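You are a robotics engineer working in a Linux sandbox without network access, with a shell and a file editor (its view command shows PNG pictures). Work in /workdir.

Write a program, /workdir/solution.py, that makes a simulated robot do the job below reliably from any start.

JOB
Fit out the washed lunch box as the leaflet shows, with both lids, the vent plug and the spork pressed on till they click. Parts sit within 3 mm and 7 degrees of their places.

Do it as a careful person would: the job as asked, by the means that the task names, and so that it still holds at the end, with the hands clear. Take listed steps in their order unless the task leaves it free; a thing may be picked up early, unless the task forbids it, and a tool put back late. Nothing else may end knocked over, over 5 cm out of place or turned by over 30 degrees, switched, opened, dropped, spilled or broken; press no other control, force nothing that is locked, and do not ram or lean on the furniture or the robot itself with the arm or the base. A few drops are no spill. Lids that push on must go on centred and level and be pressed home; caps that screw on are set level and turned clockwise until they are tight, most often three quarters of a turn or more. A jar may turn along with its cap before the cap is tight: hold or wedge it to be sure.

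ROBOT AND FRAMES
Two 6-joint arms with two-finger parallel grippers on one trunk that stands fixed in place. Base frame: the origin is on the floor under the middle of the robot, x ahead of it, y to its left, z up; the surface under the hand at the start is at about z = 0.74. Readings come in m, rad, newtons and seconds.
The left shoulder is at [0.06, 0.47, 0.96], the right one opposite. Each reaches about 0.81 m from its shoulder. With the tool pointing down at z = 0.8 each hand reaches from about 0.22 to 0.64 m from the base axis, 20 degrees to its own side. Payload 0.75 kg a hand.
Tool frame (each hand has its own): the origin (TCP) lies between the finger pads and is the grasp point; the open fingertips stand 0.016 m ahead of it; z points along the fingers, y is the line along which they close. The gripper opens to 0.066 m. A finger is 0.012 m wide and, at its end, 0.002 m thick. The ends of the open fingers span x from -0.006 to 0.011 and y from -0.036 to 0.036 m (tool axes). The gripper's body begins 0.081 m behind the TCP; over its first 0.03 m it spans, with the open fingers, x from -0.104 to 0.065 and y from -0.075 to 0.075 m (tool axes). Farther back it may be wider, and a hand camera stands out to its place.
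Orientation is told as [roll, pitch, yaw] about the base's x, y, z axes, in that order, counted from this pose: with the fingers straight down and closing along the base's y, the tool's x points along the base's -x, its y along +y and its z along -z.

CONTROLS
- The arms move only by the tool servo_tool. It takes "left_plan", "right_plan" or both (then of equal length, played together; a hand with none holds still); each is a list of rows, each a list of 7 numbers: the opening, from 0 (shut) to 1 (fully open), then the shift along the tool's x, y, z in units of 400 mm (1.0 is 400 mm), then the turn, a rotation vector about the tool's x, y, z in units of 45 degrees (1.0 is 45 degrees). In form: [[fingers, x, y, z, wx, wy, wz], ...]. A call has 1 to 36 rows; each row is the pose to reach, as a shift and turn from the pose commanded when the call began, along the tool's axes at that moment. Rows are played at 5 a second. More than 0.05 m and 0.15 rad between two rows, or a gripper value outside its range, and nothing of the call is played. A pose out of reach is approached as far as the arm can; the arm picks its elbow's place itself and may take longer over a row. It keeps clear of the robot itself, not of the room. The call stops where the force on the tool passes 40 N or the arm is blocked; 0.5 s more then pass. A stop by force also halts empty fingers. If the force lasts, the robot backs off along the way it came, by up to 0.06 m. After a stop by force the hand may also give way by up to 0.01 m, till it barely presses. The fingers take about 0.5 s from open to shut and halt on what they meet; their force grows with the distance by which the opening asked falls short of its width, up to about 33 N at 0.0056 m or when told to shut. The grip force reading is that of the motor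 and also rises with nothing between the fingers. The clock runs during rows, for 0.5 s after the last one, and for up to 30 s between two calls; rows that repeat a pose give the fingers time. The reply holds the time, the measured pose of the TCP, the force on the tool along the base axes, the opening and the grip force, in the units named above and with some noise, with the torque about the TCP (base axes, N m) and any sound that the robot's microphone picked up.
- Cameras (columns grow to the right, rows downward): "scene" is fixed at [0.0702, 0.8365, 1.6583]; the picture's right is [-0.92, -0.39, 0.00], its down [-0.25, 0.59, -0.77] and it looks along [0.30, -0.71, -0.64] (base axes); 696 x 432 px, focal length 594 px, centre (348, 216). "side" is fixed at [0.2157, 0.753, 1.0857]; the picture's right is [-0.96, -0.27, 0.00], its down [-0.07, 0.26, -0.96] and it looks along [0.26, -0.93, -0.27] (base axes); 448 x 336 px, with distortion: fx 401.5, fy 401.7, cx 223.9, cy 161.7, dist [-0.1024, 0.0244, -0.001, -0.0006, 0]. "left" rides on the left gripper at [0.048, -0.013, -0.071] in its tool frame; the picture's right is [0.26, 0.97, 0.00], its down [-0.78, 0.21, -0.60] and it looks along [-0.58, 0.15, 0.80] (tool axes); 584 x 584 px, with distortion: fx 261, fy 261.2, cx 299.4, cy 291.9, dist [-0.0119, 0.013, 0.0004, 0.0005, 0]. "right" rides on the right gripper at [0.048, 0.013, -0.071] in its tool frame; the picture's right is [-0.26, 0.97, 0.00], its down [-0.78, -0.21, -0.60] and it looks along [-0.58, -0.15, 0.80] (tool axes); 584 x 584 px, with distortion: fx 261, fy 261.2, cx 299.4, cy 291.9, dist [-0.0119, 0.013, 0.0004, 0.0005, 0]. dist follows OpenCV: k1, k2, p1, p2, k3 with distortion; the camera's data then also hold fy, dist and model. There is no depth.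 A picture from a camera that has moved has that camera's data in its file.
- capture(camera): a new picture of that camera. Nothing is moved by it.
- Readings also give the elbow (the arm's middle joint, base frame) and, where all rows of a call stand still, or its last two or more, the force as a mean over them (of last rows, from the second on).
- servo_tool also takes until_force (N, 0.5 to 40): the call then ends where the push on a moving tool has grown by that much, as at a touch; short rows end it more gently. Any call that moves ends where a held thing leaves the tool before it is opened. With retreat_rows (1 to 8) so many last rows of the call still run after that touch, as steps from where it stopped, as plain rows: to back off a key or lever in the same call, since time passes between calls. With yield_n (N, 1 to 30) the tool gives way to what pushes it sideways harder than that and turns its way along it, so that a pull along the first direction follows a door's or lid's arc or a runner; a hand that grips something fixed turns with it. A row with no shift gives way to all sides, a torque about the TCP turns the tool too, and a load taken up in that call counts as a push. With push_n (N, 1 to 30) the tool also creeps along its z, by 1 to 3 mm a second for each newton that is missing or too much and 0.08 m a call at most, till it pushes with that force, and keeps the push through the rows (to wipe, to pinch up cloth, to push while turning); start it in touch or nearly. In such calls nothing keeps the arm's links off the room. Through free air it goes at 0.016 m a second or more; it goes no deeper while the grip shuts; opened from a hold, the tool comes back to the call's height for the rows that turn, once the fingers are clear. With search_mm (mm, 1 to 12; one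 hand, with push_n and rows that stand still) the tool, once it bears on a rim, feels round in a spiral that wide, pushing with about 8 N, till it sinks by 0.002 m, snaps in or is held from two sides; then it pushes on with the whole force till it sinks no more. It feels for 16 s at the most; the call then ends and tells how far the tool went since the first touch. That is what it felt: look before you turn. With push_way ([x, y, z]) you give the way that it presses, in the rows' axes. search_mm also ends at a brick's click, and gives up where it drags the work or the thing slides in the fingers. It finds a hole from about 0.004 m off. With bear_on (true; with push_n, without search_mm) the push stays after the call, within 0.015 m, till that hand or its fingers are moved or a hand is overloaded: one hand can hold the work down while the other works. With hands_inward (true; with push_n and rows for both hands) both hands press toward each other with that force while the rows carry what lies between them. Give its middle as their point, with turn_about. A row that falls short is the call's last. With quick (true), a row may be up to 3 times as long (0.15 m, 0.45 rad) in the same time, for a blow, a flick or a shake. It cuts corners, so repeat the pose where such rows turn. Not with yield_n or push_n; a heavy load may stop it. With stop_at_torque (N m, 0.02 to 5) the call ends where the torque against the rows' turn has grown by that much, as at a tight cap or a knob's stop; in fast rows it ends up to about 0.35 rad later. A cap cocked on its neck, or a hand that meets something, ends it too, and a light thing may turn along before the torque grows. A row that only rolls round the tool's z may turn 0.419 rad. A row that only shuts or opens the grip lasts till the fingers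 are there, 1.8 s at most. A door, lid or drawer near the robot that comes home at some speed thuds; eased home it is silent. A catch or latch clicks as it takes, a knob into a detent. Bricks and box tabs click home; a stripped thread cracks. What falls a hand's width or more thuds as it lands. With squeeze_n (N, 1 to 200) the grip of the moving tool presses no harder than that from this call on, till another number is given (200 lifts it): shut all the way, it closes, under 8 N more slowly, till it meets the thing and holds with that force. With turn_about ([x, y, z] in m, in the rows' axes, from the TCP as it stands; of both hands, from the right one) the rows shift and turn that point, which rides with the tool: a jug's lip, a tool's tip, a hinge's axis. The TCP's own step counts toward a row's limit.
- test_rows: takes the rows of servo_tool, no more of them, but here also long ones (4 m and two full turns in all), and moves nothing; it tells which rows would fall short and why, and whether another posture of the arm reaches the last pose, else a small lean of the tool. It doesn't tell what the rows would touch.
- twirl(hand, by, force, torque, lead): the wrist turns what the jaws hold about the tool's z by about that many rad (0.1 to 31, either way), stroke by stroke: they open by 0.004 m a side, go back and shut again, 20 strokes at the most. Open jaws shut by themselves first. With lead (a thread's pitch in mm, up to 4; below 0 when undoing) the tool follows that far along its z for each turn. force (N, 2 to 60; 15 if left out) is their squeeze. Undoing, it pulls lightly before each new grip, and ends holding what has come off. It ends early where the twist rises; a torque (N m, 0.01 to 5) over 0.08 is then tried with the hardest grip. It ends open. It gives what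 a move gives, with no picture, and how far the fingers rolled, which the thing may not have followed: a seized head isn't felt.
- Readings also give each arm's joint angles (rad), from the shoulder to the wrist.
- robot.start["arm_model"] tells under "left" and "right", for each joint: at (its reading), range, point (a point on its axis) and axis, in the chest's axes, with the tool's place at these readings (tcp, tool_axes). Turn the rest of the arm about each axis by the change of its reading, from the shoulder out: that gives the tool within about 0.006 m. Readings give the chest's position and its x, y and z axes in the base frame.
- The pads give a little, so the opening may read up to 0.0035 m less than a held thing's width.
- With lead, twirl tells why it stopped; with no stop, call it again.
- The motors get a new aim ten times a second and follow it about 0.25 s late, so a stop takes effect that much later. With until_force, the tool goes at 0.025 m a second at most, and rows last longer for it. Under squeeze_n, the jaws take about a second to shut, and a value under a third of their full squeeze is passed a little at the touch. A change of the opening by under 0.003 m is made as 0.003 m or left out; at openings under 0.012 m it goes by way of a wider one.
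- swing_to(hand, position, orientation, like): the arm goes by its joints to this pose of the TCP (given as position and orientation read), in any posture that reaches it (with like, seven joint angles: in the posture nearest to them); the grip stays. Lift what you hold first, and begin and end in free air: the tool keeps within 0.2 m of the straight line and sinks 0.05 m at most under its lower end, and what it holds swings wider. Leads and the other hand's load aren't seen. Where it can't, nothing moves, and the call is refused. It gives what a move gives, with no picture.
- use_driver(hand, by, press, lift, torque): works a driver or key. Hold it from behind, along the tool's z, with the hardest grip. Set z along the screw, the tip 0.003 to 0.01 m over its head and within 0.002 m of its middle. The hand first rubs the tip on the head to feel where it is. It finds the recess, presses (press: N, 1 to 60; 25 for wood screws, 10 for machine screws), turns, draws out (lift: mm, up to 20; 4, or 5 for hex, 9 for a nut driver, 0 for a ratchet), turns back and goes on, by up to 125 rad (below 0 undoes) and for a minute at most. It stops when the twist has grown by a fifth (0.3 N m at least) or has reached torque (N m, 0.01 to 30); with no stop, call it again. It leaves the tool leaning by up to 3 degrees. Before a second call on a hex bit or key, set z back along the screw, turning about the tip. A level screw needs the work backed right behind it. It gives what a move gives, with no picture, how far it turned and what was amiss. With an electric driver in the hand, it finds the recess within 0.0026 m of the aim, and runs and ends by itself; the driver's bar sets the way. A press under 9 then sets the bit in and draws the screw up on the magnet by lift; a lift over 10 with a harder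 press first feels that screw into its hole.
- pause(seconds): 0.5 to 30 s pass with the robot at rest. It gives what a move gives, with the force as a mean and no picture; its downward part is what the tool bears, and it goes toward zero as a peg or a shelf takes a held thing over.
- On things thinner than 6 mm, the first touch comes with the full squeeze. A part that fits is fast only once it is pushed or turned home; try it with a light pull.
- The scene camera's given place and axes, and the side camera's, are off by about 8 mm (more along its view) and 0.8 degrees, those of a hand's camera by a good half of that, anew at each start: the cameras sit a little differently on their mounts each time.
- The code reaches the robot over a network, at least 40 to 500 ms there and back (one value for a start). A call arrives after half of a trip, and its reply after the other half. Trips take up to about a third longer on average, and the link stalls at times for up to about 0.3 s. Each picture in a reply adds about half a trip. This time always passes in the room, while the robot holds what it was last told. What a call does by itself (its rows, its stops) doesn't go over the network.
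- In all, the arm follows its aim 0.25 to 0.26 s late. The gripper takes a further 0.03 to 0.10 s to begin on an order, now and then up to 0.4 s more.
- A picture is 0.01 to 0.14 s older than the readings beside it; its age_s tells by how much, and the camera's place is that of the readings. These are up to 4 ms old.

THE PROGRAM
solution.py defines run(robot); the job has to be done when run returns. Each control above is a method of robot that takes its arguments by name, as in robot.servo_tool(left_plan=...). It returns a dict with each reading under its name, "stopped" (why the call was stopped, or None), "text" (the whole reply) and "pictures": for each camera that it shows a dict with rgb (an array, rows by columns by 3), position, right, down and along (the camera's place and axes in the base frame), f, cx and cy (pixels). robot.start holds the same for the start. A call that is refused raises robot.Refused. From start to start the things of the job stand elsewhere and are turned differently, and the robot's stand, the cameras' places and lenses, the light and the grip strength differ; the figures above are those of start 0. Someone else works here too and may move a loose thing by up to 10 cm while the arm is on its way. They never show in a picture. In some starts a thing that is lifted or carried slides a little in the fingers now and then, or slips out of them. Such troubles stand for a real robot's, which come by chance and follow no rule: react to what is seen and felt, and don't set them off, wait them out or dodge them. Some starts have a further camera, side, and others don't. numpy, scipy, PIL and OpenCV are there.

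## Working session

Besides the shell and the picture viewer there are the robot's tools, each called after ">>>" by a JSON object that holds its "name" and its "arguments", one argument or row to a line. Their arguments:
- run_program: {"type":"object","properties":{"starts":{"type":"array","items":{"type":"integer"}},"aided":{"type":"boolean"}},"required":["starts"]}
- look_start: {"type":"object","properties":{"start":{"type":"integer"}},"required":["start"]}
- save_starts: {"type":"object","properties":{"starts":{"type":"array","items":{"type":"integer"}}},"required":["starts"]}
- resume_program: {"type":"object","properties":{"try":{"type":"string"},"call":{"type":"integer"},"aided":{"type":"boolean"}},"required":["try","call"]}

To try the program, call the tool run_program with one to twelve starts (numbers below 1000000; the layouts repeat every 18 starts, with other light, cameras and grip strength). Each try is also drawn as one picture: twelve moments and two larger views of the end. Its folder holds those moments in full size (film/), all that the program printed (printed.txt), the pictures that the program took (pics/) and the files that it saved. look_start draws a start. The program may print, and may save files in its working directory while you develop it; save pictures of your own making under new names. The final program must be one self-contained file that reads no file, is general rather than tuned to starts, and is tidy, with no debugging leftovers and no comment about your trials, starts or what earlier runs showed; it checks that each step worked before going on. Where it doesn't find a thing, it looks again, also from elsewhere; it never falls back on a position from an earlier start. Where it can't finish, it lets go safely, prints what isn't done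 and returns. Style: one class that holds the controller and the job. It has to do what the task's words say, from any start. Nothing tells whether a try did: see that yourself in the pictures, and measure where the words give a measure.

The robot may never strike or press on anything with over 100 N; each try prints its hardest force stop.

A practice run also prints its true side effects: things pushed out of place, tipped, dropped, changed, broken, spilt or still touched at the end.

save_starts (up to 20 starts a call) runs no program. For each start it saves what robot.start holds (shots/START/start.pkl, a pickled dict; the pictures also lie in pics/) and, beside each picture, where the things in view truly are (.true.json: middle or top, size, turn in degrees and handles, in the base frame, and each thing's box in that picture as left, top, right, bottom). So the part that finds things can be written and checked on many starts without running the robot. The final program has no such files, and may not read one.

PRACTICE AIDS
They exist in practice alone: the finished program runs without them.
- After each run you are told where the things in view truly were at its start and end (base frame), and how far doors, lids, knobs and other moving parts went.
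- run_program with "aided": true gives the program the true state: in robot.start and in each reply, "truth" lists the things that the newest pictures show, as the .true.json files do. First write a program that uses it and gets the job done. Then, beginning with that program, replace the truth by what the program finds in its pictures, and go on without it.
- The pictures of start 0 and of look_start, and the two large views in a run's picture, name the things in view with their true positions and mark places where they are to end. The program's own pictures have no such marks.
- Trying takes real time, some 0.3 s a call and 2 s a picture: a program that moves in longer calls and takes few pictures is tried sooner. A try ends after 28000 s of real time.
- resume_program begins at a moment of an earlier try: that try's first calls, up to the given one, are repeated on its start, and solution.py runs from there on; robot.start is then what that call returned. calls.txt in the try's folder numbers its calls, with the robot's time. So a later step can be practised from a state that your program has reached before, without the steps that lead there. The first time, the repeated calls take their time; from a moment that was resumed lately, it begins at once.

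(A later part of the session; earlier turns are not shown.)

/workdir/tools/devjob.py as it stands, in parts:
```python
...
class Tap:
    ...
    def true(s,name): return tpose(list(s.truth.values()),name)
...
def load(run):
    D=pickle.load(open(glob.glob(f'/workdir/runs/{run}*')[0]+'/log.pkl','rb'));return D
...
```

```bash
cd /workdir; cat src/b_shapes.py src/g_job.py; ls runs | tail -15; cat tools/stub_fix.py
```

```text
def divider(colour, half, *ribs):
    plate = block((-half, half), (-1.5, 1.5), (0, 36))
    tab = np.vstack([block((-17, 17), (-1.5, 1.5), (36,)), block((-13, 13), (-1.5, 1.5), (48,))])
    return shape([lump(colour, piece) for piece in (plate, tab, *ribs)], [plate, tab, *ribs],
                 360 if ribs else 180)


SHAPES = {
    "box": shape(
        [lump("teal", rounded(93, 59, 9.8, 60), rounded(93, 59, 9.5, 4.8)),
         hole("teal", circle(23.2, 11.8, 49, -29), circle(23.2, 4, 49, -29))],
        [block((-93, 93), y, (0, 60)) for y in ((-59, -56.5), (56.5, 59))]
        + [block(x, (-59, 59), (0, 60)) for x in ((-93, -90.5), (90.5, 93))]
        + [block((2, 14), y, (0, 45)) for y in ((-57, -50), (50, 57))] + [block((84, 91), (-6, 6), (0, 45))], 360),
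    "pot": shape([lump("white", circle(19, 40)), hole("white", circle(16, 40))],
                 [block((-19, 19), (-19, 19), (0, 40))], 0,
                 fallen=[lump("bright", circle(19, 0), circle(19, 40)), hole("bright", circle(16, 40), opens=1)]),
    "pot lid": shape([lump("red", circle(22.5, 0), circle(22.5, 12))],
                     [block((-21, 21), (-21, 21), (0, 12))], 0,
                     fallen=[lump("red", circle(22.5, 0), circle(22.5, 12)), hole("bright", circle(19.7, 0), opens=-1)]),
    "long divider": divider("green", 55.5, block((-4.5, 4.5), (-7.5, -1.5), (0, 36))),
    "short divider": divider("yellow", 39.5),
    "ice pack": shape([lump("blue", pillow(21, 47, 4, 0, 22))], [block((-21, 21), (-47, 47), (0, 22))], 180),
    "lid": shape(
        [lump("teal", rounded(36, 6.9, 3.5, 11.5), pillow(36, 6.9, 3.7, 26, 34)),
         lump("teal", circle(10, 10, 0, 36), circle(10, 18.4, 0, 36))]
        + [lump("teal", block((x - 4.9, x + 4.9), (-36 + 7.6 * side, -36 + 10 * side), (10, 16.2)))
           for x in (-48, 8) for side in (-1, 1)]
        + [lump("teal", block((71.2 * side, 74 * side), (-43, -29), (10, 16))) for side in (-1, 1)]
        + [lump("pale teal", block((-80, 80), (51.1 * side, 55.6 * side), (5.8,))) for side in (-1, 1)]
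        + [lump("pale teal", block((85.1 * side, 89.6 * side), (-46, 46), (5.8,))) for side in (-1, 1)],
        [block((-36, 36), (-7, 7), (10, 34)), block((-7, 7), (29, 43), (10, 18))], 360,
        glass=[block((-95, 95), (-61, 61), (6, 10))]),
    "plug": shape([lump("pink", circle(10, 8.7), circle(10, 20)), lump("pink", circle(3.5, 0), circle(5.5, 2), circle(5.5, 9))],
                  [block((-10, 10), (-10, 10), (9, 20))], 0),
    "spork": shape(
        [lump("orange", pillow(48.3, 6.4, 3.1, 4.8, 11.5, -21.7)),
         lump("orange", *(block((x,), (-y, y), z) for x, y, z in (
             (24.3, 6.5, (0, 7.3)), (38, 14.6, (1,)), (51, 15.9, (3.5,)), (70, 12.2, (2.5,)))))],
        [block((-70, 25), (-6.4, 6.4), (5, 11)), block((25, 70), (-16, 16), (0, 6))], 360),
    "rack": shape([lump("wood", block((-62, 62), (-45, 45), (0, 10)))],
                  [block((-62, 62), (-45, 45), (0, 10))], 180,
                  glass=[block((x - 9, x + 9), (y - 8, y + 8), (10, 30)) for x in (-30, 30) for y in (-22, 22)]),
}
RING_TOP = [inlay("grey", circle(23.2, 11.8, 49, -29)), hole("grey", circle(20.9, 11.8, 49, -29))]
VEILED_BOX = [lump("tint", SHAPES["box"].pieces[0].points)]


def pieces_of(name, pose):
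    return SHAPES[name].fallen if lean_of(pose) > FALLEN else SHAPES[name].pieces


def pinches(*spots, most=45):
    """Tool poses that pinch a thing at (x, y, z), closing across a yaw, with every lean up to the most."""
    leans = np.arange(-most, most + 1, 5) * DEG
    return np.concatenate([frame(pointing(yaw * DEG, leans, yaw * DEG), np.array(spot) * MM)
                           for *spot, yaw in spots]) @ frame(position=(0, 0, 0.003) - PAD)


def handling(width, gap, release, *spots, most=45):
    """How wide a thing is at its grips, and how much wider the fingers open to take it and to let it go."""
    return SimpleNamespace(width=width * MM, gap=gap * MM, release=release * MM, sink=0,
                           grips=pinches(*spots, most=most))


def by_the_edges(*places):
    """Grips across the height of a divider that lies on either face, at these places along it.
    The fingers sink on till they touch what it lies on."""
    how = handling(36, 12, 8, (0, 0, 3, 0), (0, 0, 3, 180), most=35)
    how.sink = 6 * MM
    how.grips = np.concatenate([frame(about(0, face * DEG), np.array((side * x, 0, 18)) * MM) @ how.grips
                                for x in places for side in (-1, 1) for face in (-90, 90)])
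    return how


HANDLING = {
    "box": handling(2.5, 16, 9, *((x, y, 44, yaw) for x in (-40, -16, 34) for y in (-57.8, 57.8) for yaw in (0, 180)),
                    *((x, y, 44, yaw) for x, y in ((-91.8, 0), (91.8, 26)) for yaw in (-90, 90))),
    "pot": handling(38, 16, 8, (0, 0, 26, 0)),
    "pot lid": handling(45, 14, 8, (0, 0, 5.5, 0)),
    "long divider": handling(9, 16, 8, (0, -3, 27, 0), (0, -3, 27, 180)),
    "short divider": handling(3, 16, 9, (0, 0, 35, 0)),
    "ice pack": handling(42, 14, 5, (0, 0, 12, 90)),
    "lid": handling(14, 16, 10, (0, 0, 18, 0), (0, 0, 18, 180)),
    "plug": handling(20, 16, 8, (0, 0, 14, 0)),
    "spork": handling(13, 14, 8, (-14, 0, 6.5, 0), (-14, 0, 6.5, 180)),
}
# for the parts that can fall over
RIGHTING = {"long divider": by_the_edges(30, 44), "short divider": by_the_edges(28),
            "pot": handling(38, 16, 8, (0, 0, 20, 90), most=145),
            "pot lid": handling(45, 14, 8, (0, 0, 6, 90), most=180),
            "plug": handling(20, 16, 8, (0, 0, 13, 90), most=145)}


def resting(name, tilt):
    """A part tipped about its x axis, with its middle over the origin and its lowest point at that height."""
    corners = apply(frame(about(0, tilt)), np.vstack([piece.points for piece in SHAPES[name].fallen]))
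    return frame(about(0, tilt), (0, -(corners[:, 1].max() + corners[:, 1].min()) / 2, -corners[:, 2].min()))


def seat(host, x, y, z, yaw, stops, within, skew=0, drop=0, clicks=False):
    """A part's place in its host; the heights above it at which it is lined up, and under which it
    has entered. A part as long as its gap passes the rim skewed. One for whose grip there is no room
    is let go in its guides, and drops."""
    return SimpleNamespace(host=host, pose=level(x * MM, y * MM, z * MM, yaw * DEG), stops=np.array(stops) * MM,
                           within=within * MM, skew=skew * DEG, drop=drop * MM, clicks=clicks)


def presses(x, top, every):
    """Tool poses, every so many degrees round, whose fingertips first touch a part's top at x."""
    tools = pinches(*((x, 0, top, yaw) for yaw in range(90, 450, every)))
    return tools @ frame(position=np.outer(np.sign(tools[:, 2, 0].round(3)), (5 * MM, 0, 0)) - (0, 0, 3 * MM))


# in the leaflet's order
SEATS = {
    "pot": seat("box", 49, -29, 4, 0, (66, 16), 6.5),
    "pot lid": seat("pot", 0, 0, 32, 0, (35, 16), 4, clicks=True),
    "long divider": seat("box", 8, 0, 4, 90, (64, 51), 18, skew=16, drop=9),
    "short divider": seat("box", 50, 0, 4, 0, (64, 52), 22, skew=20, drop=13),
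    "ice pack": seat("box", -43, 0, 4, 0, (66, 18), 4),
    "lid": seat("box", 0, 0, 54.5, 0, (45, 14), 4, clicks=True),
    "plug": seat("lid", 0, 36, 10, 0, (30, 14), 7.2, clicks=True),
    "spork": seat("lid", 0, -36, 10, 0, (30, 15), 5, clicks=True),
}
PRESSING = {name: presses(x, top, every) for name, x, top, every in (
    ("pot lid", 0, 12, 30), ("long divider", 0, 48, 180), ("short divider", 0, 48, 180),
    ("lid", 0, 34, 30), ("plug", 0, 20, 30), ("spork", -14, 11.5, 90))}
DIVIDERS = ("long divider", "short divider")
SMALL_PARTS = ("pot", "pot lid", "ice pack", "plug")

    # ------------------------------------------------------------ the job

    def bring_rack_in_reach(self):
        for _ in range(2):
            if "rack" not in self.where or self.rack_cost(np.eye(4)) < 5:
                return
            for name in ("rack", *self.racked()):
                self.locate(name)
            self.rack_home = self.where["rack"] if self.rack_home is None else self.rack_home
            plan = self.plan_towing()
            if not plan:
                return
            self.tow(plan)

    def put_aside(self, name, box):
        """Take a part to a spot that is handy for going on with it, and clear of the box's place."""
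        spot, plan = (self.righting_place if self.has_fallen(name) else self.resting_place)(name, box)
        if not plan:
            return self.drag(name)
        self.note("===== aside", name, plan.hand, plan.cost, spot[:3, 3], lean_of(spot) / DEG, lean_of(plan.grip) / DEG)  #dev
        self.shift(name, spot, plan)

    def arrange(self):
        """Bring the rack and the box to where the arms can work with them."""
        self.bring_rack_in_reach()
        place, in_the_way = self.work_place()
        if place is None:
            return
        for name in in_the_way:
            self.locate(name)
            self.put_aside(name, place)
        self.locate("box")
        plan = self.plan("box", place, LIFT, self.picks("box"))
        if not plan:
            raise RuntimeError("the box is out of reach")
        self.shift("box", place, plan)

    def prepare(self, name):
        """Plan how to fit a part, standing it up and moving it or the box first where that is needed."""
        for _ in range(3):
            if self.has_fallen(name):
                plan = self.plan_passing(name) if name in DIVIDERS else None
                if plan:
                    return plan
                self.put_aside(name, self.where["box"])
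        if self.has_fallen(name):
            raise RuntimeError(f"the {name} does not stay upright")
        plan = self.plan_fitting(name)
        if name in SMALL_PARTS and (not plan or plan.cost > 6):
            self.put_aside(name, self.where["box"])
            if self.has_fallen(name):
                raise RuntimeError(f"the {name} has fallen over")
            plan = self.plan_fitting(name)
        if not plan:
            self.arrange()
            plan = self.plan_fitting(name)
        if not plan:
            raise RuntimeError(f"the {name} is out of reach")
        return plan

    def sits(self, name):
        return name in self.clicked if SEATS[name].clicks else self.is_near_seat(name, 2.5 * MM, 2.5 * MM, 5 * DEG)

    def has_entered(self, name):
        return name in PRESSING and self.is_near_seat(name, 3.5 * MM, SEATS[name].within + 2 * MM, 10 * DEG)

    def fit_part(self, name):
        """Put a part in, press it home where that is needed, and see that it sits. One that does not
        yield to pressing is taken out and put in anew."""
        if name not in self.fitted:
            self.locate(name)
            if self.sits(name) or self.has_entered(name) and not (self.pushes[name] > 1 and self.plan_fitting(name)):
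                self.fitted[name] = inv(self.where["box"]) @ self.where.pop(name)
        if name not in self.fitted:
            plan = self.prepare(name)
            self.note("=====", name, plan.hand, plan.cost, np.degrees(np.arcsin(plan.grip[2, 0])))  #dev
            self.pick(name, plan)
            if self.has_fallen(name):
                self.pass_on(name, plan)
            self.insert(next(hand for hand in HANDS if self.arms[hand].held), name, plan.turn)
        for pushes in range(3):
            if not (self.measure(name) or self.measure(name, np.pi) or name in self.clicked):
                break
            if self.sits(name):
                self.fitted[name] = inv(self.where["box"]) @ self.seat_pose(name)
                self.done.append(name)
                return
            if pushes == 2 or not self.has_entered(name):
                break
            self.push_home(name)
        self.shaken.add(name)
        self.lay(name, self.where["box"] @ self.fitted.pop(name))
        raise RuntimeError(f"the {name} does not sit in its place")

    def let_go(self):
        """After a setback, draw the hands up, and put back what is still held."""
        for hand, arm in self.arms.items():
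            if arm.held and not self.holds(hand):
                name, arm.held = arm.held, None
                self.shaken.add(name)
                self.lay(name, flatten(self.tool(hand) @ inv(arm.grip), TABLE))
            if not arm.held:
                self.set_opening(hand, min(self.reading[hand + "_width"] + 0.01, FULL_OPENING))
            if self.tool(hand)[2, 3] < SAFE_HEIGHT - 0.04:
                self.rise(hand, 0.04)
                arm.goal = self.tool(hand)
            if arm.held:
                self.carry(hand, arm.source)
                self.set_down(hand, arm.source)

    def persist(self, step, *arguments):
        for attempt in range(7):
            try:
                if attempt:
                    self.let_go()
                    self.locate(self.beacon())
                return step(*arguments)
            except (RuntimeError, self.robot.Refused) as setback:
                print(f"Setback: {setback}")
                self.mishaps += [arm.goal for arm in self.arms.values()]
                if "is not to be found" in str(setback): raise  #dev
        raise RuntimeError("too many setbacks")

    def run(self):
        try:
            self.survey()
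            self.stage("survey")  #dev
            self.persist(self.arrange)
            self.stage("arrange")  #dev
            for name in SEATS:
                self.persist(self.fit_part, name)
                self.stage(name)  #dev
            print("The lunch box is fitted out.")
        except (RuntimeError, self.robot.Refused) as trouble:
            print(f"Given up, {trouble}. Not done:", ", ".join(name for name in SEATS if name not in self.done))
        self.withdraw()

    def withdraw(self):
        """Get both hands empty and clear of the table."""
        for _ in range(3):
            try:
                self.let_go()
                for hand in HANDS:
                    self.transfer(hand, PARKED[hand])
                return
            except (RuntimeError, self.robot.Refused) as setback:
                print(f"Setback: {setback}")
059_start56
060_start54
060_start55
060_start56
061_start54
062_start54
063_start0
064_start2
065_start6
066_start12
067_start0
068_start6
069_start6
070_start12
071_start0
import sys; sys.path.insert(0,'/workdir/tools')
from devjob import *
def body(J,T):
    n=T.marks[max(T.marks)]['label'].split('dropped ')[-1]
    if hasattr(J,'shaken'): J.shaken.add(n)
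    if SEATS[n].host=='lid': J.beacon=lambda:'lid' if any(a.held for a in J.arms.values()) or n in J.fitted else 'box'
    for a in range(3):
        try:
            J.let_go()
            if n in('plug','pot lid'):
                J.locate(n);print('NOW',tinfo(T,n),lean_of(J.where[n])/DEG)
                for _ in range(4):
                    if not J.has_fallen(n): break
                    J.put_aside(n,J.where['box']);print('NOW',tinfo(T,n),lean_of(J.where[n])/DEG)
            else:
                J.locate(n);print('NOW',tinfo(T,n),lean_of(J.where[n])/DEG);J.fit_part(n);J.stage(n)
            break
        except RuntimeError as e: print('Setback:',n,e);print('NOW',tinfo(T,n));J.mishaps+=[a.goal for a in J.arms.values()];mark(J,T,'dropped '+n)
def run(robot): full(robot,find_mark(robot,'055','069','07','08'),body)
```

```bash
cd /workdir; cat src/e_plan.py
```

```text
    # ------------------------------------------------------------ planning

    @staticmethod
    def clearance(poses, points, room, scene):
        """How far points that need this room stay from the things when they come down to these poses."""
        least = (apply(poses, points)[..., 2] - room).min(-1) - TABLE + 0.002
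        for name, pose in scene.items():
            if norm(poses[..., :2, 3] - pose[:2, 3], axis=-1).min() > 0.28:
                continue
            local = np.float32(apply(inv(pose) @ poses, points))
            for low, high in SHAPES[name].solids:
                radius = 0 if SHAPES[name].symmetry else high[0]
                x, y = (abs(local[..., k] - (low[k] + high[k]) / 2) - (high[k] - low[k]) / 2 + radius for k in (0, 1))
                beside = np.hypot(np.maximum(x, 0), np.maximum(y, 0)) + np.minimum(np.maximum(x, y), 0) - radius
                least = np.minimum(least, (np.maximum(beside, local[..., 2] - high[2]) - room).min(-1))
        return least

    def crowding(self, poses, opening, scene):
        gap = self.clearance(poses, *gripper(opening), scene)
        return np.where(gap > 0.5 * MM, 3 * ramp(gap, 6 * MM, 0) ** 2, np.inf)

    def strain(self, hand, poses, lift, grips=np.eye(4)):
        """Cost of tool poses, or of grips on things at these poses, and of lifting from them:
        a stretched arm and a leaning tool are clumsy."""
        wrist = (poses[..., :3, :] @ (grips @ (0, 0, -WRIST_TO_TOOL, 1))[..., None])[..., 0]
        wrist -= SHOULDER[hand] + self.arms[hand].errors[6:9]
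        stretch = np.maximum(norm(wrist, axis=-1), norm(wrist + (0, 0, lift), axis=-1))
        slant, down = ((poses[..., 2, :] * grips[..., axis]).sum(-1) for axis in (1, 2))
        cost = (np.maximum(stretch - 0.56, 0) / 0.015) ** 2 + 12 * (1 + down) + 200 * slant ** 2
        return np.where((stretch < 0.6) & (down < -0.55) & (abs(slant) < 0.66), cost, np.inf)

    def access(self, hand, tools, lift, opening, scene):
        """Cost of coming down to these tool poses."""
        cost = self.strain(hand, tools, lift)
        near = np.isfinite(cost)
        if near.any():
            tools = tools[near]
            joints = self.joints_for(hand, np.array([tools, raised(tools, lift)]))
            free = ((joints > JOINT_LOW) & (joints < JOINT_HIGH)).all((0, 2)) & (self.body_room(tools) > 0.012)
            extra = 0.08 * joints[0, :, 5] ** 2 + self.crowding(tools, opening, scene) + self.misgiving(tools)
            cost[near] += np.where(free, extra, np.inf)
        return cost

    def others(self, name):
        return {other: pose for other, pose in self.scene().items() if other != name}

    def grips_at(self, name, pose):
        """Tool poses of each grip on each of a thing's equal turns."""
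        return (pose @ SHAPES[name].turns)[:, None] @ self.handling[name].grips

    def pick_cost(self, hand, name):
        """Cost of each grip; of slanting fingers the lower one comes to rest first."""
        how, tools = self.handling[name], self.grips_at(name, self.where[name])
        tools[..., 2, 3] += abs(tools[..., 2, 1]) * how.gap / 2
        return self.access(hand, tools, LIFT, how.width + how.gap, self.others(name))

    def put_cost(self, hand, name, target, lift):
        how = self.handling[name]
        return self.access(hand, self.grips_at(name, target), lift, how.width + how.release, self.others(name))

    def plan(self, name, target, lift, picks):
        """The best way to take a thing to the target with one grip, or None."""
        plans = []
        for hand, pick in picks.items():
            if np.isfinite(pick).any():
                put = self.put_cost(hand, name, target, lift)
                costs = pick.min(0) + put.min(0)
                best, turns = costs.argmin(), SHAPES[name].turns
                plans.append(SimpleNamespace(
                    hand=hand, cost=costs[best], grip=self.handling[name].grips[best],
                    source=self.where[name] @ turns[pick[:, best].argmin()], turn=turns[put[:, best].argmin()]))
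        return min((plan for plan in plans if np.isfinite(plan.cost)), key=lambda plan: plan.cost, default=None)

    def meeting_cost(self, hand, grips):
        """Cost of each grip at each place where the hands can meet: the tool leans toward the other
        hand, and the joints keep off their limits, also when it draws back."""
        tools = MEETINGS @ grips[:, None]
        joints = self.joints_for(hand, np.array([tools, tools @ frame(position=(0, 0, -0.07))]))
        slack = np.minimum(joints - JOINT_LOW, JOINT_HIGH - joints).min((0, -1))
        leaning = (tools[..., 2, 2] < -0.5) & (tools[..., 1, 2] * np.sign(SHOULDER[hand][1]) < -0.4)
        return np.where(leaning & (slack > 0.05), 3 * ramp(slack, 0.4, 0) ** 2 + 0.3 * joints[0, ..., 3] ** 2, np.inf)

    def plan_passing(self, name):
        """The best way to take a fallen divider by its edges and pass it to the hand that fits it, or None."""
        place, upright, plans = SEATS[name], copy(self), []
        upright.handling = HANDLING
        turns, edges, faces = SHAPES[name].turns, self.handling[name].grips, HANDLING[name].grips
        for giver, taker in (HANDS, HANDS[::-1]):
            pick = self.pick_cost(giver, name)[0] + 8 * edges[:, 0, 2] ** 2
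            put = upright.put_cost(taker, name, raised(self.seat_pose(name), place.drop), place.stops[0] - place.drop)
            givings, takings = np.argsort(pick)[:40], np.argsort(put.min(0))[:16]
            giving = pick[givings, None] + self.meeting_cost(giver, edges[givings])
            for turned in turns:
                costs = giving[:, None] + put.min(0)[takings, None] + self.meeting_cost(taker, turned @ faces[takings])
                for index in np.argsort(costs.min(-1), axis=None)[:np.isfinite(costs.min(-1)).sum()]:
                    given, taken = divmod(index, len(takings))
                    if gap_between(edges[givings[given]], turned @ faces[takings[taken]]) > 0.008:
                        plans.append(SimpleNamespace(
                            hand=giver, cost=costs[given, taken].min(), grip=edges[givings[given]],
                            source=self.where[name], meeting=MEETINGS[costs[given, taken].argmin()], taker=taker,
                            turned=turned, new_grip=faces[takings[taken]], turn=turns[put[:, takings[taken]].argmin()]))
                        break
        return min(plans, key=lambda plan: plan.cost, default=None)

    def plan_fitting(self, name):
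        if name in DIVIDERS and self.has_fallen(name):
            return self.plan_passing(name)
        place = SEATS[name]
        return self.plan(name, raised(self.seat_pose(name), place.drop), place.stops[0] - place.drop, self.picks(name))

    def picks(self, name):
        return {hand: self.pick_cost(hand, name) for hand in HANDS}

    def seat_pose(self, name, box=None):
        """Where a part belongs, with the box where it is or at these poses."""
        host = SEATS[name].host
        if host == "box":
            return (self.where["box"] if box is None else box) @ SEATS[name].pose
        return (self.scene()[host] if box is None else self.seat_pose(host, box)) @ SEATS[name].pose

    @staticmethod
    def apart(name, poses, other, pose):
        """Gap between the footprints of two things, at least."""
        offset = inv(pose) @ poses
        turned, shift = offset[..., :2, :2], offset[..., :2, 3]
        own, theirs = SHAPES[name].size[:2] / 2, SHAPES[other].size[:2] / 2
        along_theirs = abs(shift) - theirs - (abs(turned) @ own if SHAPES[name].symmetry else own)
        along_own = (abs(np.einsum("...ij,...i->...j", turned, shift)) - own
                     - (theirs @ abs(turned) if SHAPES[other].symmetry else theirs))
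        return np.maximum(along_theirs, along_own).max(-1)

    def table_spots(self, name, pitch, half_width, yaws):
        """Poses at which a thing stands well on the table and short of the leaflet."""
        x, y, yaw = (values.ravel() for values in np.meshgrid(
            np.arange(0.24, 0.6, pitch), np.arange(-half_width, half_width, pitch), yaws))
        poses = level(x, y, TABLE, yaw)
        corners = grid((-500, 500), (-500, 500), 0) * SHAPES[name].size
        return poses[(apply(inv(self.table_edge) @ poses, corners)[..., 0].min(-1) > 0.012)
                     & (apply(inv(self.leaflet) @ poses, corners)[..., 0].max(-1) < -0.03)]

    def reach_cost(self, hand, name, poses, lift, crowding=0):
        """Cost of each grip at each of many poses, by the arm's reach alone."""
        grips = SHAPES[name].turns[:, None] @ self.handling[name].grips
        return np.concatenate([(self.strain(hand, batch[:, None, None], lift, grips) + crowding).min(1)
                               for batch in np.array_split(poses, 1 + len(poses) // 200)])

    def fitting_cost(self, name, boxes):
        """Cost of fitting a part with the box at each of these poses; a small part may be put down on the way."""
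        order = list(SEATS)
        home = level(0, 0)
        scene = {"box": home, **{part: self.seat_pose(part, home) for part in order[:order.index(name)]}}
        tools = self.grips_at(name, raised(self.seat_pose(name, home), SEATS[name].drop))
        crowding = self.crowding(tools, self.handling[name].width + self.handling[name].release, scene)
        picks = np.array([pick.min(0) for pick in self.picks(name).values()])[:, None]
        puts = np.array([self.reach_cost(hand, name, self.seat_pose(name, boxes), SEATS[name].stops[0], crowding)
                         for hand in HANDS])
        detour = 4 + min(picks.min(), 10) if name in SMALL_PARTS else 30
        return np.minimum((picks + puts).min((0, 2)), np.minimum(detour + puts.min((0, 2)), 60))

    def rehearse(self, box, in_the_way):
        """Cost of the rest of the job with the box at this pose, with all obstacles and joint limits."""
        future, cost = copy(self), 0
        future.where = {name: pose for name, pose in {**self.where, "box": box}.items() if name not in in_the_way}
        future.fitted = dict(self.fitted)
        for name in (name for name in SEATS if name not in self.fitted):
            place, seat = SEATS[name], future.seat_pose(name)
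            puts = np.array([future.put_cost(hand, name, raised(seat, place.drop), place.stops[0] - place.drop).min(0)
                             for hand in HANDS])
            picks = np.zeros_like(puts) if name in in_the_way else np.array([pick.min(0) for pick in future.picks(name).values()])
            detour = 4 + picks.min() + puts.min() if name in SMALL_PARTS else np.inf
            cost += min((picks + puts).min(), detour, 60)
            future.fitted[name] = inv(box) @ seat
            future.where.pop(name, None)
        return cost

    def work_place(self):
        """Where the box should stand for the arms to reach what is left to do, and the parts in the way."""
        boxes = self.table_spots("box", 0.012, 0.13, np.arange(0, 360, 15) * DEG)
        boxes = np.concatenate([[self.where["box"]], boxes[boxes[:, 0, 3] < 0.5]])
        blocks = {name: self.apart("box", boxes, name, pose) < ROOM.get(name, 0.025)
                  for name, pose in self.where.items() if name != "box"}
        picks = self.picks("box")
        moving = 3 + sum(np.where(block, 4 if name in SMALL_PARTS else np.inf, 0) for name, block in blocks.items())
        moving[0] = 0
        free = np.flatnonzero(np.isfinite(moving))
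        cost = moving[free] + sum(self.fitting_cost(name, boxes[free]) for name in SEATS if name not in self.fitted)
        cost[1:] += np.min([(pick.min(0) + self.reach_cost(hand, "box", boxes[free[1:]], LIFT)).min(1)
                            for hand, pick in picks.items()], 0) / 2
        rehearsed = {}
        while len(rehearsed) < 30 and free[cost.argmin()] not in rehearsed:
            index = free[cost.argmin()]
            in_the_way = [name for name, block in blocks.items() if index and block[index]]
            plan = self.plan("box", boxes[index], LIFT, picks) if index else SimpleNamespace(cost=0)
            exact = moving[index] + plan.cost / 2 + self.rehearse(boxes[index], in_the_way) if plan else 500
            offsets = inv(boxes[index]) @ boxes[free]
            alike = (norm(offsets[:, :2, 3], axis=1) < 0.03) & (abs(yaw_of(offsets)) < 5 * DEG)
            cost[alike] = np.maximum(cost[alike], exact + 0.01 * (free[alike] != index))
            rehearsed[index] = exact, boxes[index] if index else None, in_the_way
        return min(rehearsed.values(), key=lambda entry: entry[0])[1:]

    def free_spots(self, name, box, span):
        """Poses on the table, turned by up to the span, that are clear of everything, and how cramped they are."""
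        spots = self.table_spots(name, 0.02, 0.34, np.arange(0, span or 1, 30) * DEG)
        scene = list(self.others(name).items()) + [("box", box)]
        gap = np.min([self.apart(name, spots, other, pose) for other, pose in scene], 0)
        return spots[gap > 0.028], 3 * ramp(gap[gap > 0.028], 0.06, 0.028)

    def resting_place(self, name, box):
        """A free spot to which a small part can be taken, and from which it can be fitted."""
        spots, cost = self.free_spots(name, box, SHAPES[name].symmetry)
        picks, seat = self.picks(name), self.seat_pose(name, box)[None]
        rests = {hand: self.reach_cost(hand, name, spots, LIFT) for hand in HANDS}
        cost += np.min([(picks[hand].min(0) + rests[hand]).min(1) for hand in HANDS], 0)
        tidy = 10 * ramp(-self.handling[name].grips[:, 2, 2], np.cos(15 * DEG), np.cos(40 * DEG))
        onward = [(rests[hand] + tidy + self.reach_cost(hand, name, seat, SEATS[name].stops[0])).min(1) for hand in HANDS]
        cost += np.minimum(np.min(onward, 0), 20) + 3 * norm(spots[:, :2, 3] - self.scene()[name][:2, 3], axis=1)
        for spot in spots[np.argsort(cost)[:20]]:
            plan = self.plan(name, spot, LIFT, picks)
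            if plan:
                return spot, plan
        return None, None

    def supposing(self, name, pose):
        """A copy of the job in which a part lies at this pose."""
        future = copy(self)
        future.where, future.lying, future.handling = dict(self.where), dict(self.lying), dict(self.handling)
        future.lay(name, pose)
        return future

    def prospect(self, name, spot):
        """Cost of going on with a part from this spot: of fitting it, or of taking it to stand it up."""
        future = self.supposing(name, spot)
        if future.has_fallen(name) and name not in DIVIDERS:
            from_the_top = future.handling[name].grips[:, 2, 2] < -0.6
            return min(pick[:, from_the_top].min() for pick in future.picks(name).values())
        plan = future.plan_fitting(name)
        return min(plan.cost, 20) if plan else np.inf if name in DIVIDERS else 20

    def righting_place(self, name, box):
        """A free spot on which a fallen part can be stood up, or else be laid handily for going on."""
        picks = self.picks(name)
        for tilts in ((90, -90),) if name in DIVIDERS else ((0,), (90,)):
            spots, cost = self.free_spots(name, box, 360 if tilts[0] else SHAPES[name].symmetry)
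            spots = np.concatenate([spots @ resting(name, tilt * DEG) for tilt in tilts])
            cost = np.tile(cost, len(tilts)) + 10 * np.maximum(0.34 - spots[:, 0, 3], 0)
            reach = np.min([(picks[hand].min(0) + self.reach_cost(hand, name, spots, LIFT)).min(1) for hand in HANDS], 0)
            order = np.argsort(cost + reach)[:np.isfinite(reach).sum()]
            options = []
            for index in order[np.unique(np.geomspace(1, len(order), 120).astype(int)) - 1] if len(order) else ():
                plan = self.plan(name, spots[index], LIFT, picks)
                total = cost[index] + plan.cost + self.prospect(name, spots[index]) if plan else np.inf
                if np.isfinite(total):
                    options.append((total, spots[index], plan))
            if options:
                return min(options, key=lambda option: option[0])[1:]
        return None, None

    def plan_dragging(self, name):
        """How to drag a part over the bare table, with the fingertips on its top, to where it is easier to grip; or None."""
        pose, scene, plans = self.where[name], self.others(name), []
        body = grid(*np.linspace(*SHAPES[name].solids[0], 15).T / MM)
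        points = apply(pose, body)
        top = np.r_[points[:, :2].mean(0), points[norm(points[:, :2] - points[:, :2].mean(0), axis=1) < 0.004, 2].max()]
        if self.over_box(top) or top[2] > TABLE + 0.0125:
            return None
        yaws, leans, towards = np.mgrid[0:360:45, 0:46:15, 0:360:45].reshape(3, -1) * DEG
        tools = frame(pointing(yaws, leans, towards), top) @ frame(position=-PAD)
        for way in yaw_of(pose) + np.arange(0, 360, 30) * DEG:
            shifts = frame(position=np.outer(np.linspace(0, DRAG, 5), about(2, way)[:, 0]))
            gaps, end = self.clearance(shifts @ pose, body, 0, scene), shifts[-1] @ np.r_[top, 1]
            if gaps.min() < min(gaps[0], 0) - 0.002 or (inv(self.table_edge) @ end)[0] < 0.04:
                continue
            after = min(30, *(pick.min() for pick in self.supposing(name, shifts[-1] @ pose).picks(name).values()))
            for hand in HANDS:
                costs = self.access(hand, shifts[::2, None] @ tools, LIFT, 0, scene).max(0)
                plans.append(SimpleNamespace(
                    hand=hand, path=shifts @ tools[costs.argmin()], end=shifts[-1] @ pose,
                    cost=costs.min() + after + 20 * norm(end[:3] - SHOULDER[hand]) - 100 * min(gaps[-1], 0.04)))
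        return min((plan for plan in plans if np.isfinite(plan.cost)), key=lambda plan: plan.cost, default=None)

    def racked(self):
        return [name for name in DIVIDERS if name in self.where and name not in self.shaken]

    def rack_cost(self, shift):
        """Cost of taking the dividers out of the rack if it were shifted so."""
        racked = {name: shift @ self.where[name] for name in self.racked()}
        scene, cost = {**self.scene(), **racked, "rack": shift @ self.where["rack"]}, 0
        for name, pose in racked.items():
            how, others = self.handling[name], {other: scene[other] for other in scene if other != name}
            cost += min(40, *(self.access(hand, self.grips_at(name, pose), LIFT, how.width + how.gap, others).min()
                              for hand in HANDS))
        return cost

    def plan_towing(self):
        """How to draw the rack a little nearer by one of its dividers, or None if that gains nothing."""
        plans, still = [], self.rack_cost(np.eye(4))
        around = {name: pose for name, pose in self.where.items() if name not in (*self.racked(), "rack")}
        name = min(self.racked(), key=lambda name: self.where[name][0, 3])
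        pose, how = self.where[name], self.handling[name]
        tilts = np.arange(-8, 9, 2) * DEG
        tools = (self.grips_at(name, pose).reshape(-1, 1, 4, 4) @ frame(position=PAD) @ frame(about(0, tilts))
                 @ frame(position=-PAD))
        picks = {hand: (self.access(hand, tools, LIFT, how.width + how.gap, self.others(name)) + 200 * tilts ** 2).ravel()
                 for hand in HANDS}
        tools = tools.reshape(-1, 4, 4)
        for way, yaw in np.mgrid[-40:41:10, -21:22:7].reshape(2, -1).T * (MM, DEG):
            shift = pose @ level(0, way, 0, yaw) @ inv(pose)
            rack = shift @ self.where["rack"]
            offset = inv(self.rack_home) @ rack
            if (norm(offset[:2, 3]) > 0.042 or abs(yaw_of(offset)) > 22 * DEG or rack[0, 3] > self.where["rack"][0, 3]
                    or any(self.apart("rack", rack, other, place) < 0.008 for other, place in around.items())):
                continue
            gain = still - self.rack_cost(shift) - 20 * abs(way) - 2 * abs(yaw)
            for hand, pick in picks.items() if gain > 3 else ():
                costs = pick + self.access(hand, shift @ tools, LIFT, how.width + how.gap, around)
                plans.append(SimpleNamespace(hand=hand, name=name, grip=inv(pose) @ tools[costs.argmin()],
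                                             way=way, yaw=yaw, cost=0.2 * costs.min() - gain))
        return min((plan for plan in plans if plan.cost < 0), key=lambda plan: plan.cost, default=None)
```

```bash
cd /workdir; ls runs/069_start6 | head; grep -a -n "study\|Setback\|NOW\|stop" runs/069_start6/full.txt | cut -c1-210 | head -50; cat tools/j1.py
```

```text
calls.txt
film
film.png
full.txt
log.pkl
marks.pkl
pics
printed.txt
solution.py
1:[176] study pot [ 359.4 -252.4  754. ] [(71, 85, 90, 3, [0.01, 0.73, 0.4]), (57, 88, 90, 4, [0.02, 0.6, 0.45]), (15, 171, 180, 2, [0.12, 0.32, 0.21]), (13, 139, 139, 9, [0.31, 0.19, 0.21])]
2:[188] study pot [383.6  -9.9 769.8] [(17, 6, 0, 7, [0.23, 0.41, 0.09]), (11, 48, 48, 7, [0.28, 0.05, 0.08]), (7, 90, 90, 10, [0.12, 0.44, 0.05]), (6, 72, 72, 2, [0.08, 0.23, 0.22])]
4:Setback: pot the right arm was held up on its way
5:NOW {'centre': [0.358, -0.25, 0.759], 'yaw': -17.0, 'tilt': 90, 'foot_top_z': [0.734, 0.785]}
7:[219] study pot [ 363.8 -252.4  757.4] [(119, 90, 90, 0, [0.78, 0.62, 0.35]), (83, 85, 90, 3, [0.41, 0.74, 0.38]), (22, 84, 90, 3, [0.33, 0.4, 0.14]), (19, 169, 180, 1, [0.06, 0.38, 0.18])]
8:NOW {'centre': [0.358, -0.25, 0.759], 'yaw': -17.0, 'tilt': 90, 'foot_top_z': [0.734, 0.785]} 90.0
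9:[227] study pot [ 469.4 -132.9  715.1] [(0, 13, 0, 42, [0.0, 0.0, 0.0]), (0, 60, 60, 51, [0.0, 0.0, 0.0]), (0, 90, 90, 44, [0.0, 0.0, 0.0]), (0, 120, 120, 51, [0.0, 0.0, 0.0])]
10:[233] study pot [ 363.4 -252.6  758.1] [(84, 89, 90, 0, [0.51, 0.62, 0.28]), (72, 86, 90, 3, [0.0, 0.75, 0.35]), (43, 83, 90, 4, [0.39, 0.5, 0.35]), (18, 164, 164, 0, [0.13, 0.28, 0.28])]
11:[240] study pot [264.  132.3 737.3] [(9, 90, 90, 19, [0.0, 0.11, 0.38]), (2, 60, 60, 30, [0.0, 0.13, 0.08]), (2, 174, 180, 24, [0.0, 0.18, 0.03]), (2, 129, 129, 27, [0.0, 0.14, 0.13])]
12:[263] study pot [ 244.  -134.5  789.7] [(4, 87, 90, 30, [0.0, 0.12, 0.18]), (3, 96, 90, 30, [0.0, 0.09, 0.18]), (3, 63, 63, 21, [0.1, 0.07, 0.12]), (1, 168, 180, 31, [0.0, 0.06, 0.12])]
13:[272] study pot [264.3 438.4 772.5] [(4, 30, 30, 4, [0.02, 0.17, 0.1]), (3, 132, 132, 8, [0.1, 0.09, 0.12]), (3, 67, 67, 7, [0.01, 0.12, 0.09]), (3, 167, 180, 11, [0.04, 0.17, 0.11])]
14:[288] study pot [506.3 188.2 756.3] [(25, 104, 90, 4, [0.4, 0.34, 0.13]), (13, 174, 180, 3, [0.52, 0.08, 0.04]), (11, 10, 0, 7, [0.09, 0.21, 0.21]), (7, 136, 136, 5, [0.21, 0.21, 0.06])]
15:[303] study pot [ 614.9 -346.8  829.9] [(2, 180, 180, 52, [0.0, 0.0, 0.11]), (2, 60, 60, 56, [0.11, 0.0, 0.0]), (1, 113, 113, 57, [0.15, 0.0, 0.0]), (1, 37, 37, 47, [0.0, 0.0, 0.12])]
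16:[341] study pot [ 507.  -315.5  725.5] [(9, 131, 131, 42, [0.0, 0.0, 0.28]), (9, 88, 90, 31, [0.0, 0.0, 0.28]), (7, 58, 58, 40, [0.24, 0.0, 0.05]), (6, 116, 116, 37, [0.28, 0.0, 0.06])]
17:[361] study pot [ 362.8 -251.1  758.2] [(22, 170, 180, 6, [0.29, 0.38, 0.28]), (14, 158, 158, 11, [0.07, 0.38, 0.23]), (13, 6, 0, 3, [0.05, 0.19, 0.28]), (9, 88, 90, 3, [0.14, 0.3, 0.18])]
18:[373] study pot [ 274.6 -180.5  795.2] [(1, 42, 42, 24, [0.18, 0.01, 0.07]), (1, 125, 125, 22, [0.02, 0.05, 0.13]), (1, 102, 90, 36, [0.11, 0.01, 0.04]), (1, 132, 132, 28, [0.06, 0.02, 0.1])]
20:[423] study pot [ 311.7 -169.2  729.1] [(1, 152, 152, 40, [0.1, 0.0, 0.08]), (0, 4, 0, 30, [0.0, 0.0, 0.03]), (0, 179, 180, 31, [0.0, 0.0, 0.02]), (0, 65, 65, 37, [0.04, 0.0, 0.0])]
21:[432] study pot [254.3  97.6 745.6] [(7, 14, 0, 13, [0.22, 0.16, 0.11]), (2, 58, 58, 20, [0.07, 0.17, 0.08]), (2, 71, 71, 19, [0.05, 0.17, 0.04]), (2, 168, 180, 14, [0.09, 0.13, 0.1])]
22:[438] study pot [265.  396.9 746.7] [(9, 96, 90, 13, [0.0, 0.34, 0.18]), (5, 74, 74, 17, [0.0, 0.2, 0.23]), (5, 14, 0, 15, [0.0, 0.03, 0.29]), (2, 145, 145, 21, [0.0, 0.09, 0.18])]
23:[454] study pot [204.8  94.  741.9] [(7, 166, 180, 18, [0.24, 0.0, 0.21]), (7, 92, 90, 16, [0.2, 0.0, 0.18]), (6, 132, 132, 25, [0.26, 0.0, 0.12]), (6, 13, 0, 18, [0.17, 0.02, 0.18])]
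24:[459] STOPPED stopped in row 16 (left hand): the force on the tool passed its limit at 40 N (the readings are from after the stop); the commanded pose is now the measured one
25:Setback: pot the left arm was held up on its way
26:NOW {'centre': [0.358, -0.25, 0.759], 'yaw': -17.0, 'tilt': 90, 'foot_top_z': [0.734, 0.785]}
29:[476] study pot [ 362.  -252.3  757.7] [(142, 91, 90, 1, [0.93, 0.61, 0.35]), (127, 92, 90, 1, [0.86, 0.66, 0.41]), (121, 91, 90, 1, [0.86, 0.62, 0.38]), (20, 163, 163, 2, [0.14, 0.31, 0.29])]
30:NOW {'centre': [0.358, -0.25, 0.759], 'yaw': -17.0, 'tilt': 90, 'foot_top_z': [0.734, 0.785]} 90.0
31:[484] study pot [ 358.3 -252.6  752.9] [(108, 84, 90, 3, [0.0, 0.8, 0.65]), (81, 84, 90, 3, [0.47, 0.69, 0.38]), (12, 170, 180, 2, [0.1, 0.3, 0.16]), (12, 108, 108, 4, [0.38, 0.24, 0.11])]
60:[525] study pot [ 402.1 -195.9  764. ] [(226, 92, 90, 1, [0.96, 0.92, 0.66]), (212, 90, 90, 3, [0.91, 0.91, 0.23]), (107, 92, 90, 5, [0.4, 0.91, 0.29]), (35, 17, 17, 2, [0.2, 0.08, 0.52])]
87:[565] study pot [ 574.  -174.8  767.3] [(18, 147, 147, 6, [0.18, 0.44, 0.07]), (8, 32, 32, 4, [0.18, 0.21, 0.09]), (6, 146, 146, 3, [0.16, 0.21, 0.09]), (3, 41, 41, 3, [0.1, 0.15, 0.07])]
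88:[573] study pot [ 760.5 -150.6  673.4] [(6, 33, 33, 92, [0.22, 0.13, 0.22]), (4, 133, 133, 96, [0.26, 0.06, 0.17]), (3, 46, 46, 95, [0.25, 0.09, 0.17]), (1, 22, 22, 92, [0.15, 0.06, 0.09])]
89:[589] study pot [ 708.8 -427.7  752.7] [(25, 80, 90, 3, [0.24, 0.34, 0.25]), (21, 100, 90, 4, [0.34, 0.2, 0.31]), (10, 125, 125, 8, [0.27, 0.08, 0.22]), (6, 166, 166, 11, [0.07, 0.19, 0.22])]
90:[604] study pot [243.7 418.9 777.5] [(5, 161, 161, 11, [0.0, 0.2, 0.22]), (3, 98, 90, 21, [0.4, 0.07, 0.15]), (1, 129, 129, 10, [0.0, 0.1, 0.08]), (1, 34, 34, 8, [0.0, 0.08, 0.08])]
91:[612] study pot [506.7 187.9 755.9] [(36, 90, 90, 6, [0.05, 0.58, 0.17]), (10, 152, 152, 7, [0.09, 0.12, 0.25]), (6, 28, 28, 12, [0.21, 0.07, 0.08]), (4, 15, 15, 14, [0.12, 0.12, 0.11])]
93:[639] study pot [ 566.8 -174.4  768.1] [(22, 20, 20, 10, [0.05, 0.03, 0.51]), (17, 22, 22, 9, [0.3, 0.03, 0.33]), (16, 149, 149, 1, [0.29, 0.29, 0.07]), (16, 139, 139, 1, [0.24, 0.28, 0.1])]
94:[679] study pot [ 461.6 -304.2  742.2] [(24, 89, 90, 10, [0.5, 0.07, 0.18]), (2, 54, 54, 26, [0.1, 0.07, 0.11]), (1, 26, 26, 18, [0.09, 0.06, 0.07]), (1, 155, 155, 22, [0.11, 0.12, 0.07])]
95:[693] study pot [ 250.1 -148.3  709.4] [(8, 48, 48, 54, [0.27, 0.02, 0.04]), (8, 75, 75, 53, [0.19, 0.0, 0.23]), (4, 105, 105, 53, [0.17, 0.0, 0.17]), (1, 84, 90, 50, [0.12, 0.0, 0.07])]
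96:[712] study pot [254.   94.1 744.5] [(10, 18, 18, 20, [0.25, 0.21, 0.1]), (4, 173, 180, 13, [0.16, 0.22, 0.08]), (2, 74, 74, 20, [0.11, 0.13, 0.04]), (1, 147, 147, 25, [0.02, 0.15, 0.05])]
97:[728] study pot [227.  152.7 778.8] [(10, 16, 16, 18, [0.21, 0.14, 0.08]), (10, 79, 90, 23, [0.23, 0.02, 0.2]), (7, 104, 104, 18, [0.2, 0.03, 0.17]), (7, 14, 0, 19, [0.21, 0.04, 0.07])]
98:[733] STOPPED stopped in row 20 (left hand): the force on the tool passed its limit at 40 N (the readings are from after the stop); the commanded pose is now the measured one
99:Setback: pot the left arm was held up on its way
100:NOW {'centre': [0.576, -0.153, 0.76], 'yaw': -159.0, 'tilt': 180, 'foot_top_z': [0.74, 0.78]}
from devjob import *
import time
n=sys.argv[1].replace('_',' ')
for r in sys.argv[2:]:
    D=load(r);I=shots(D)[-6:];V=[viewat(D,i) for i in I];J=V[-1][0];J.robot=SimpleNamespace(calls=[]);J.inspect=lambda n:True;views=[v[1] for v in V]
    tr={t['name']:t for v in V for t in v[2]};t=tr[TN.get(n,n)];G=J.where['box']@inv(tpose([tr['lunch box']],'box')) if 'lunch box' in tr else np.eye(4)
    c=apply(G,np.array([t['centre']]))[0];print(r,'true',c/MM,t['yaw'],t['tilt'])
    print('  spots',[[((s-c)[:2]/MM).round().tolist() for s in J.likely_spots(v,n)] for v in views[:3]],'discover',[bool(J.discover(v,n)) for v in views[:3]])
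    t0=time.time();ok=J.judge(n,c+(.004,-.004,-.004),views[3:]);P=J.where[n];print('  ',ok,apply(P,SHAPES[n].fallen[0].points.mean(0)[None])[0]/MM-c/MM,'axis',P[:3,2].round(2),round(time.time()-t0))
```

```bash
cd /workdir; python - <<'E'
import json,glob,collections
R=collections.defaultdict(list)
for f in glob.glob('shots/*/**/*scene*.true.json',recursive=True):
    d=json.load(open(f)); T=d if isinstance(d,list) else d.get('things',d)
    for t in T:
        c=t.get('centre') or t.get('middle') or t.get('top')
        R[t['name']].append(list(c)+list(t.get('size',[0,0,0])))
import numpy as np
for k,v in R.items():
    v=np.array(v);print(k,len(v),v[:,:3].min(0),v[:,:3].max(0),v[0,3:])
E
sed -n 31,86p runs/069_start6/full.txt | cut -c1-170 | grep -a "=====\|NOW\|study\|Setb"; cat tools/ed.py
```

```text
lunch box 18 [ 0.409 -0.173  0.77 ] [ 0.607 -0.016  0.77 ] [0.186 0.118 0.06 ]
dressing pot 18 [ 0.287 -0.156  0.76 ] [0.558 0.369 0.76 ] [0.038 0.038 0.04 ]
long divider 18 [0.451 0.06  0.774] [0.631 0.197 0.774] [0.111 0.009 0.048]
short divider 18 [0.412 0.054 0.774] [0.59  0.206 0.774] [0.079 0.003 0.048]
ice pack 18 [ 0.297 -0.043  0.751] [0.574 0.329 0.751] [0.042 0.094 0.022]
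dressing pot lid 18 [ 0.303 -0.104  0.746] [0.606 0.275 0.746] [0.045 0.045 0.012]
lunch box lid 18 [ 0.475 -0.424  0.757] [ 0.644 -0.267  0.757] [0.19  0.122 0.034]
vent plug 18 [ 0.278 -0.406  0.75 ] [0.621 0.086 0.75 ] [0.02 0.02 0.02]
spork 18 [ 0.299 -0.382  0.757] [ 0.43  -0.176  0.757] [0.14  0.032 0.011]
spork rest 18 [ 0.299 -0.377  0.746] [ 0.428 -0.171  0.746] [0.092 0.044 0.012]
peg rack 16 [0.433 0.058 0.755] [0.608 0.201 0.755] [0.124 0.09  0.03 ]
leaflet 4 [ 0.728 -0.143  0.873] [ 0.797 -0.001  0.873] [0.42  0.193 0.265]
juice jug 1 [0.37  0.556 0.774] [0.37  0.556 0.774] [0.189 0.135 0.068]
[484] study pot [ 358.3 -252.6  752.9] [(108, 84, 90, 3, [0.0, 0.8, 0.65]), (81, 84, 90, 3, [0.47, 0.69, 0.38]), (12, 170, 180, 2, [0.1, 0.3, 0.16]), (12, 108, 108, 4, [0
[484] ===== aside pot right 0.07 [ 380. -200.  759.] 90.0 90.0
[525] study pot [ 402.1 -195.9  764. ] [(226, 92, 90, 1, [0.96, 0.92, 0.66]), (212, 90, 90, 3, [0.91, 0.91, 0.23]), (107, 92, 90, 5, [0.4, 0.91, 0.29]), (35, 17, 17, 2, [
[525] ===== aside pot right 7.39 [ 580. -160.  740.] 0.0 130.0
import re,os
os.chdir('/workdir/src')
def sub(f,a,b,n=1):
    f=f if f.endswith(".py") else f+".py"
    s=open(f).read();assert s.count(a)>=1,(f,a);open(f,'w').write(s.replace(a,b) if n==0 else s.replace(a,b,n))
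def fn(f,name,new):
    f=f if f.endswith(".py") else f+".py"
    s=open(f).read();m=re.search(r'(    @staticmethod\n)?    def %s\(.*?(?=\n    (?:@staticmethod\n    )?def |\n    # ----|\Z)'%name,s,re.S);assert m,name
    open(f,'w').write(s[:m.start()]+new.strip('\n')+'\n'+s[m.end():] if new else s[:m.start()]+s[m.end()+1:])
```

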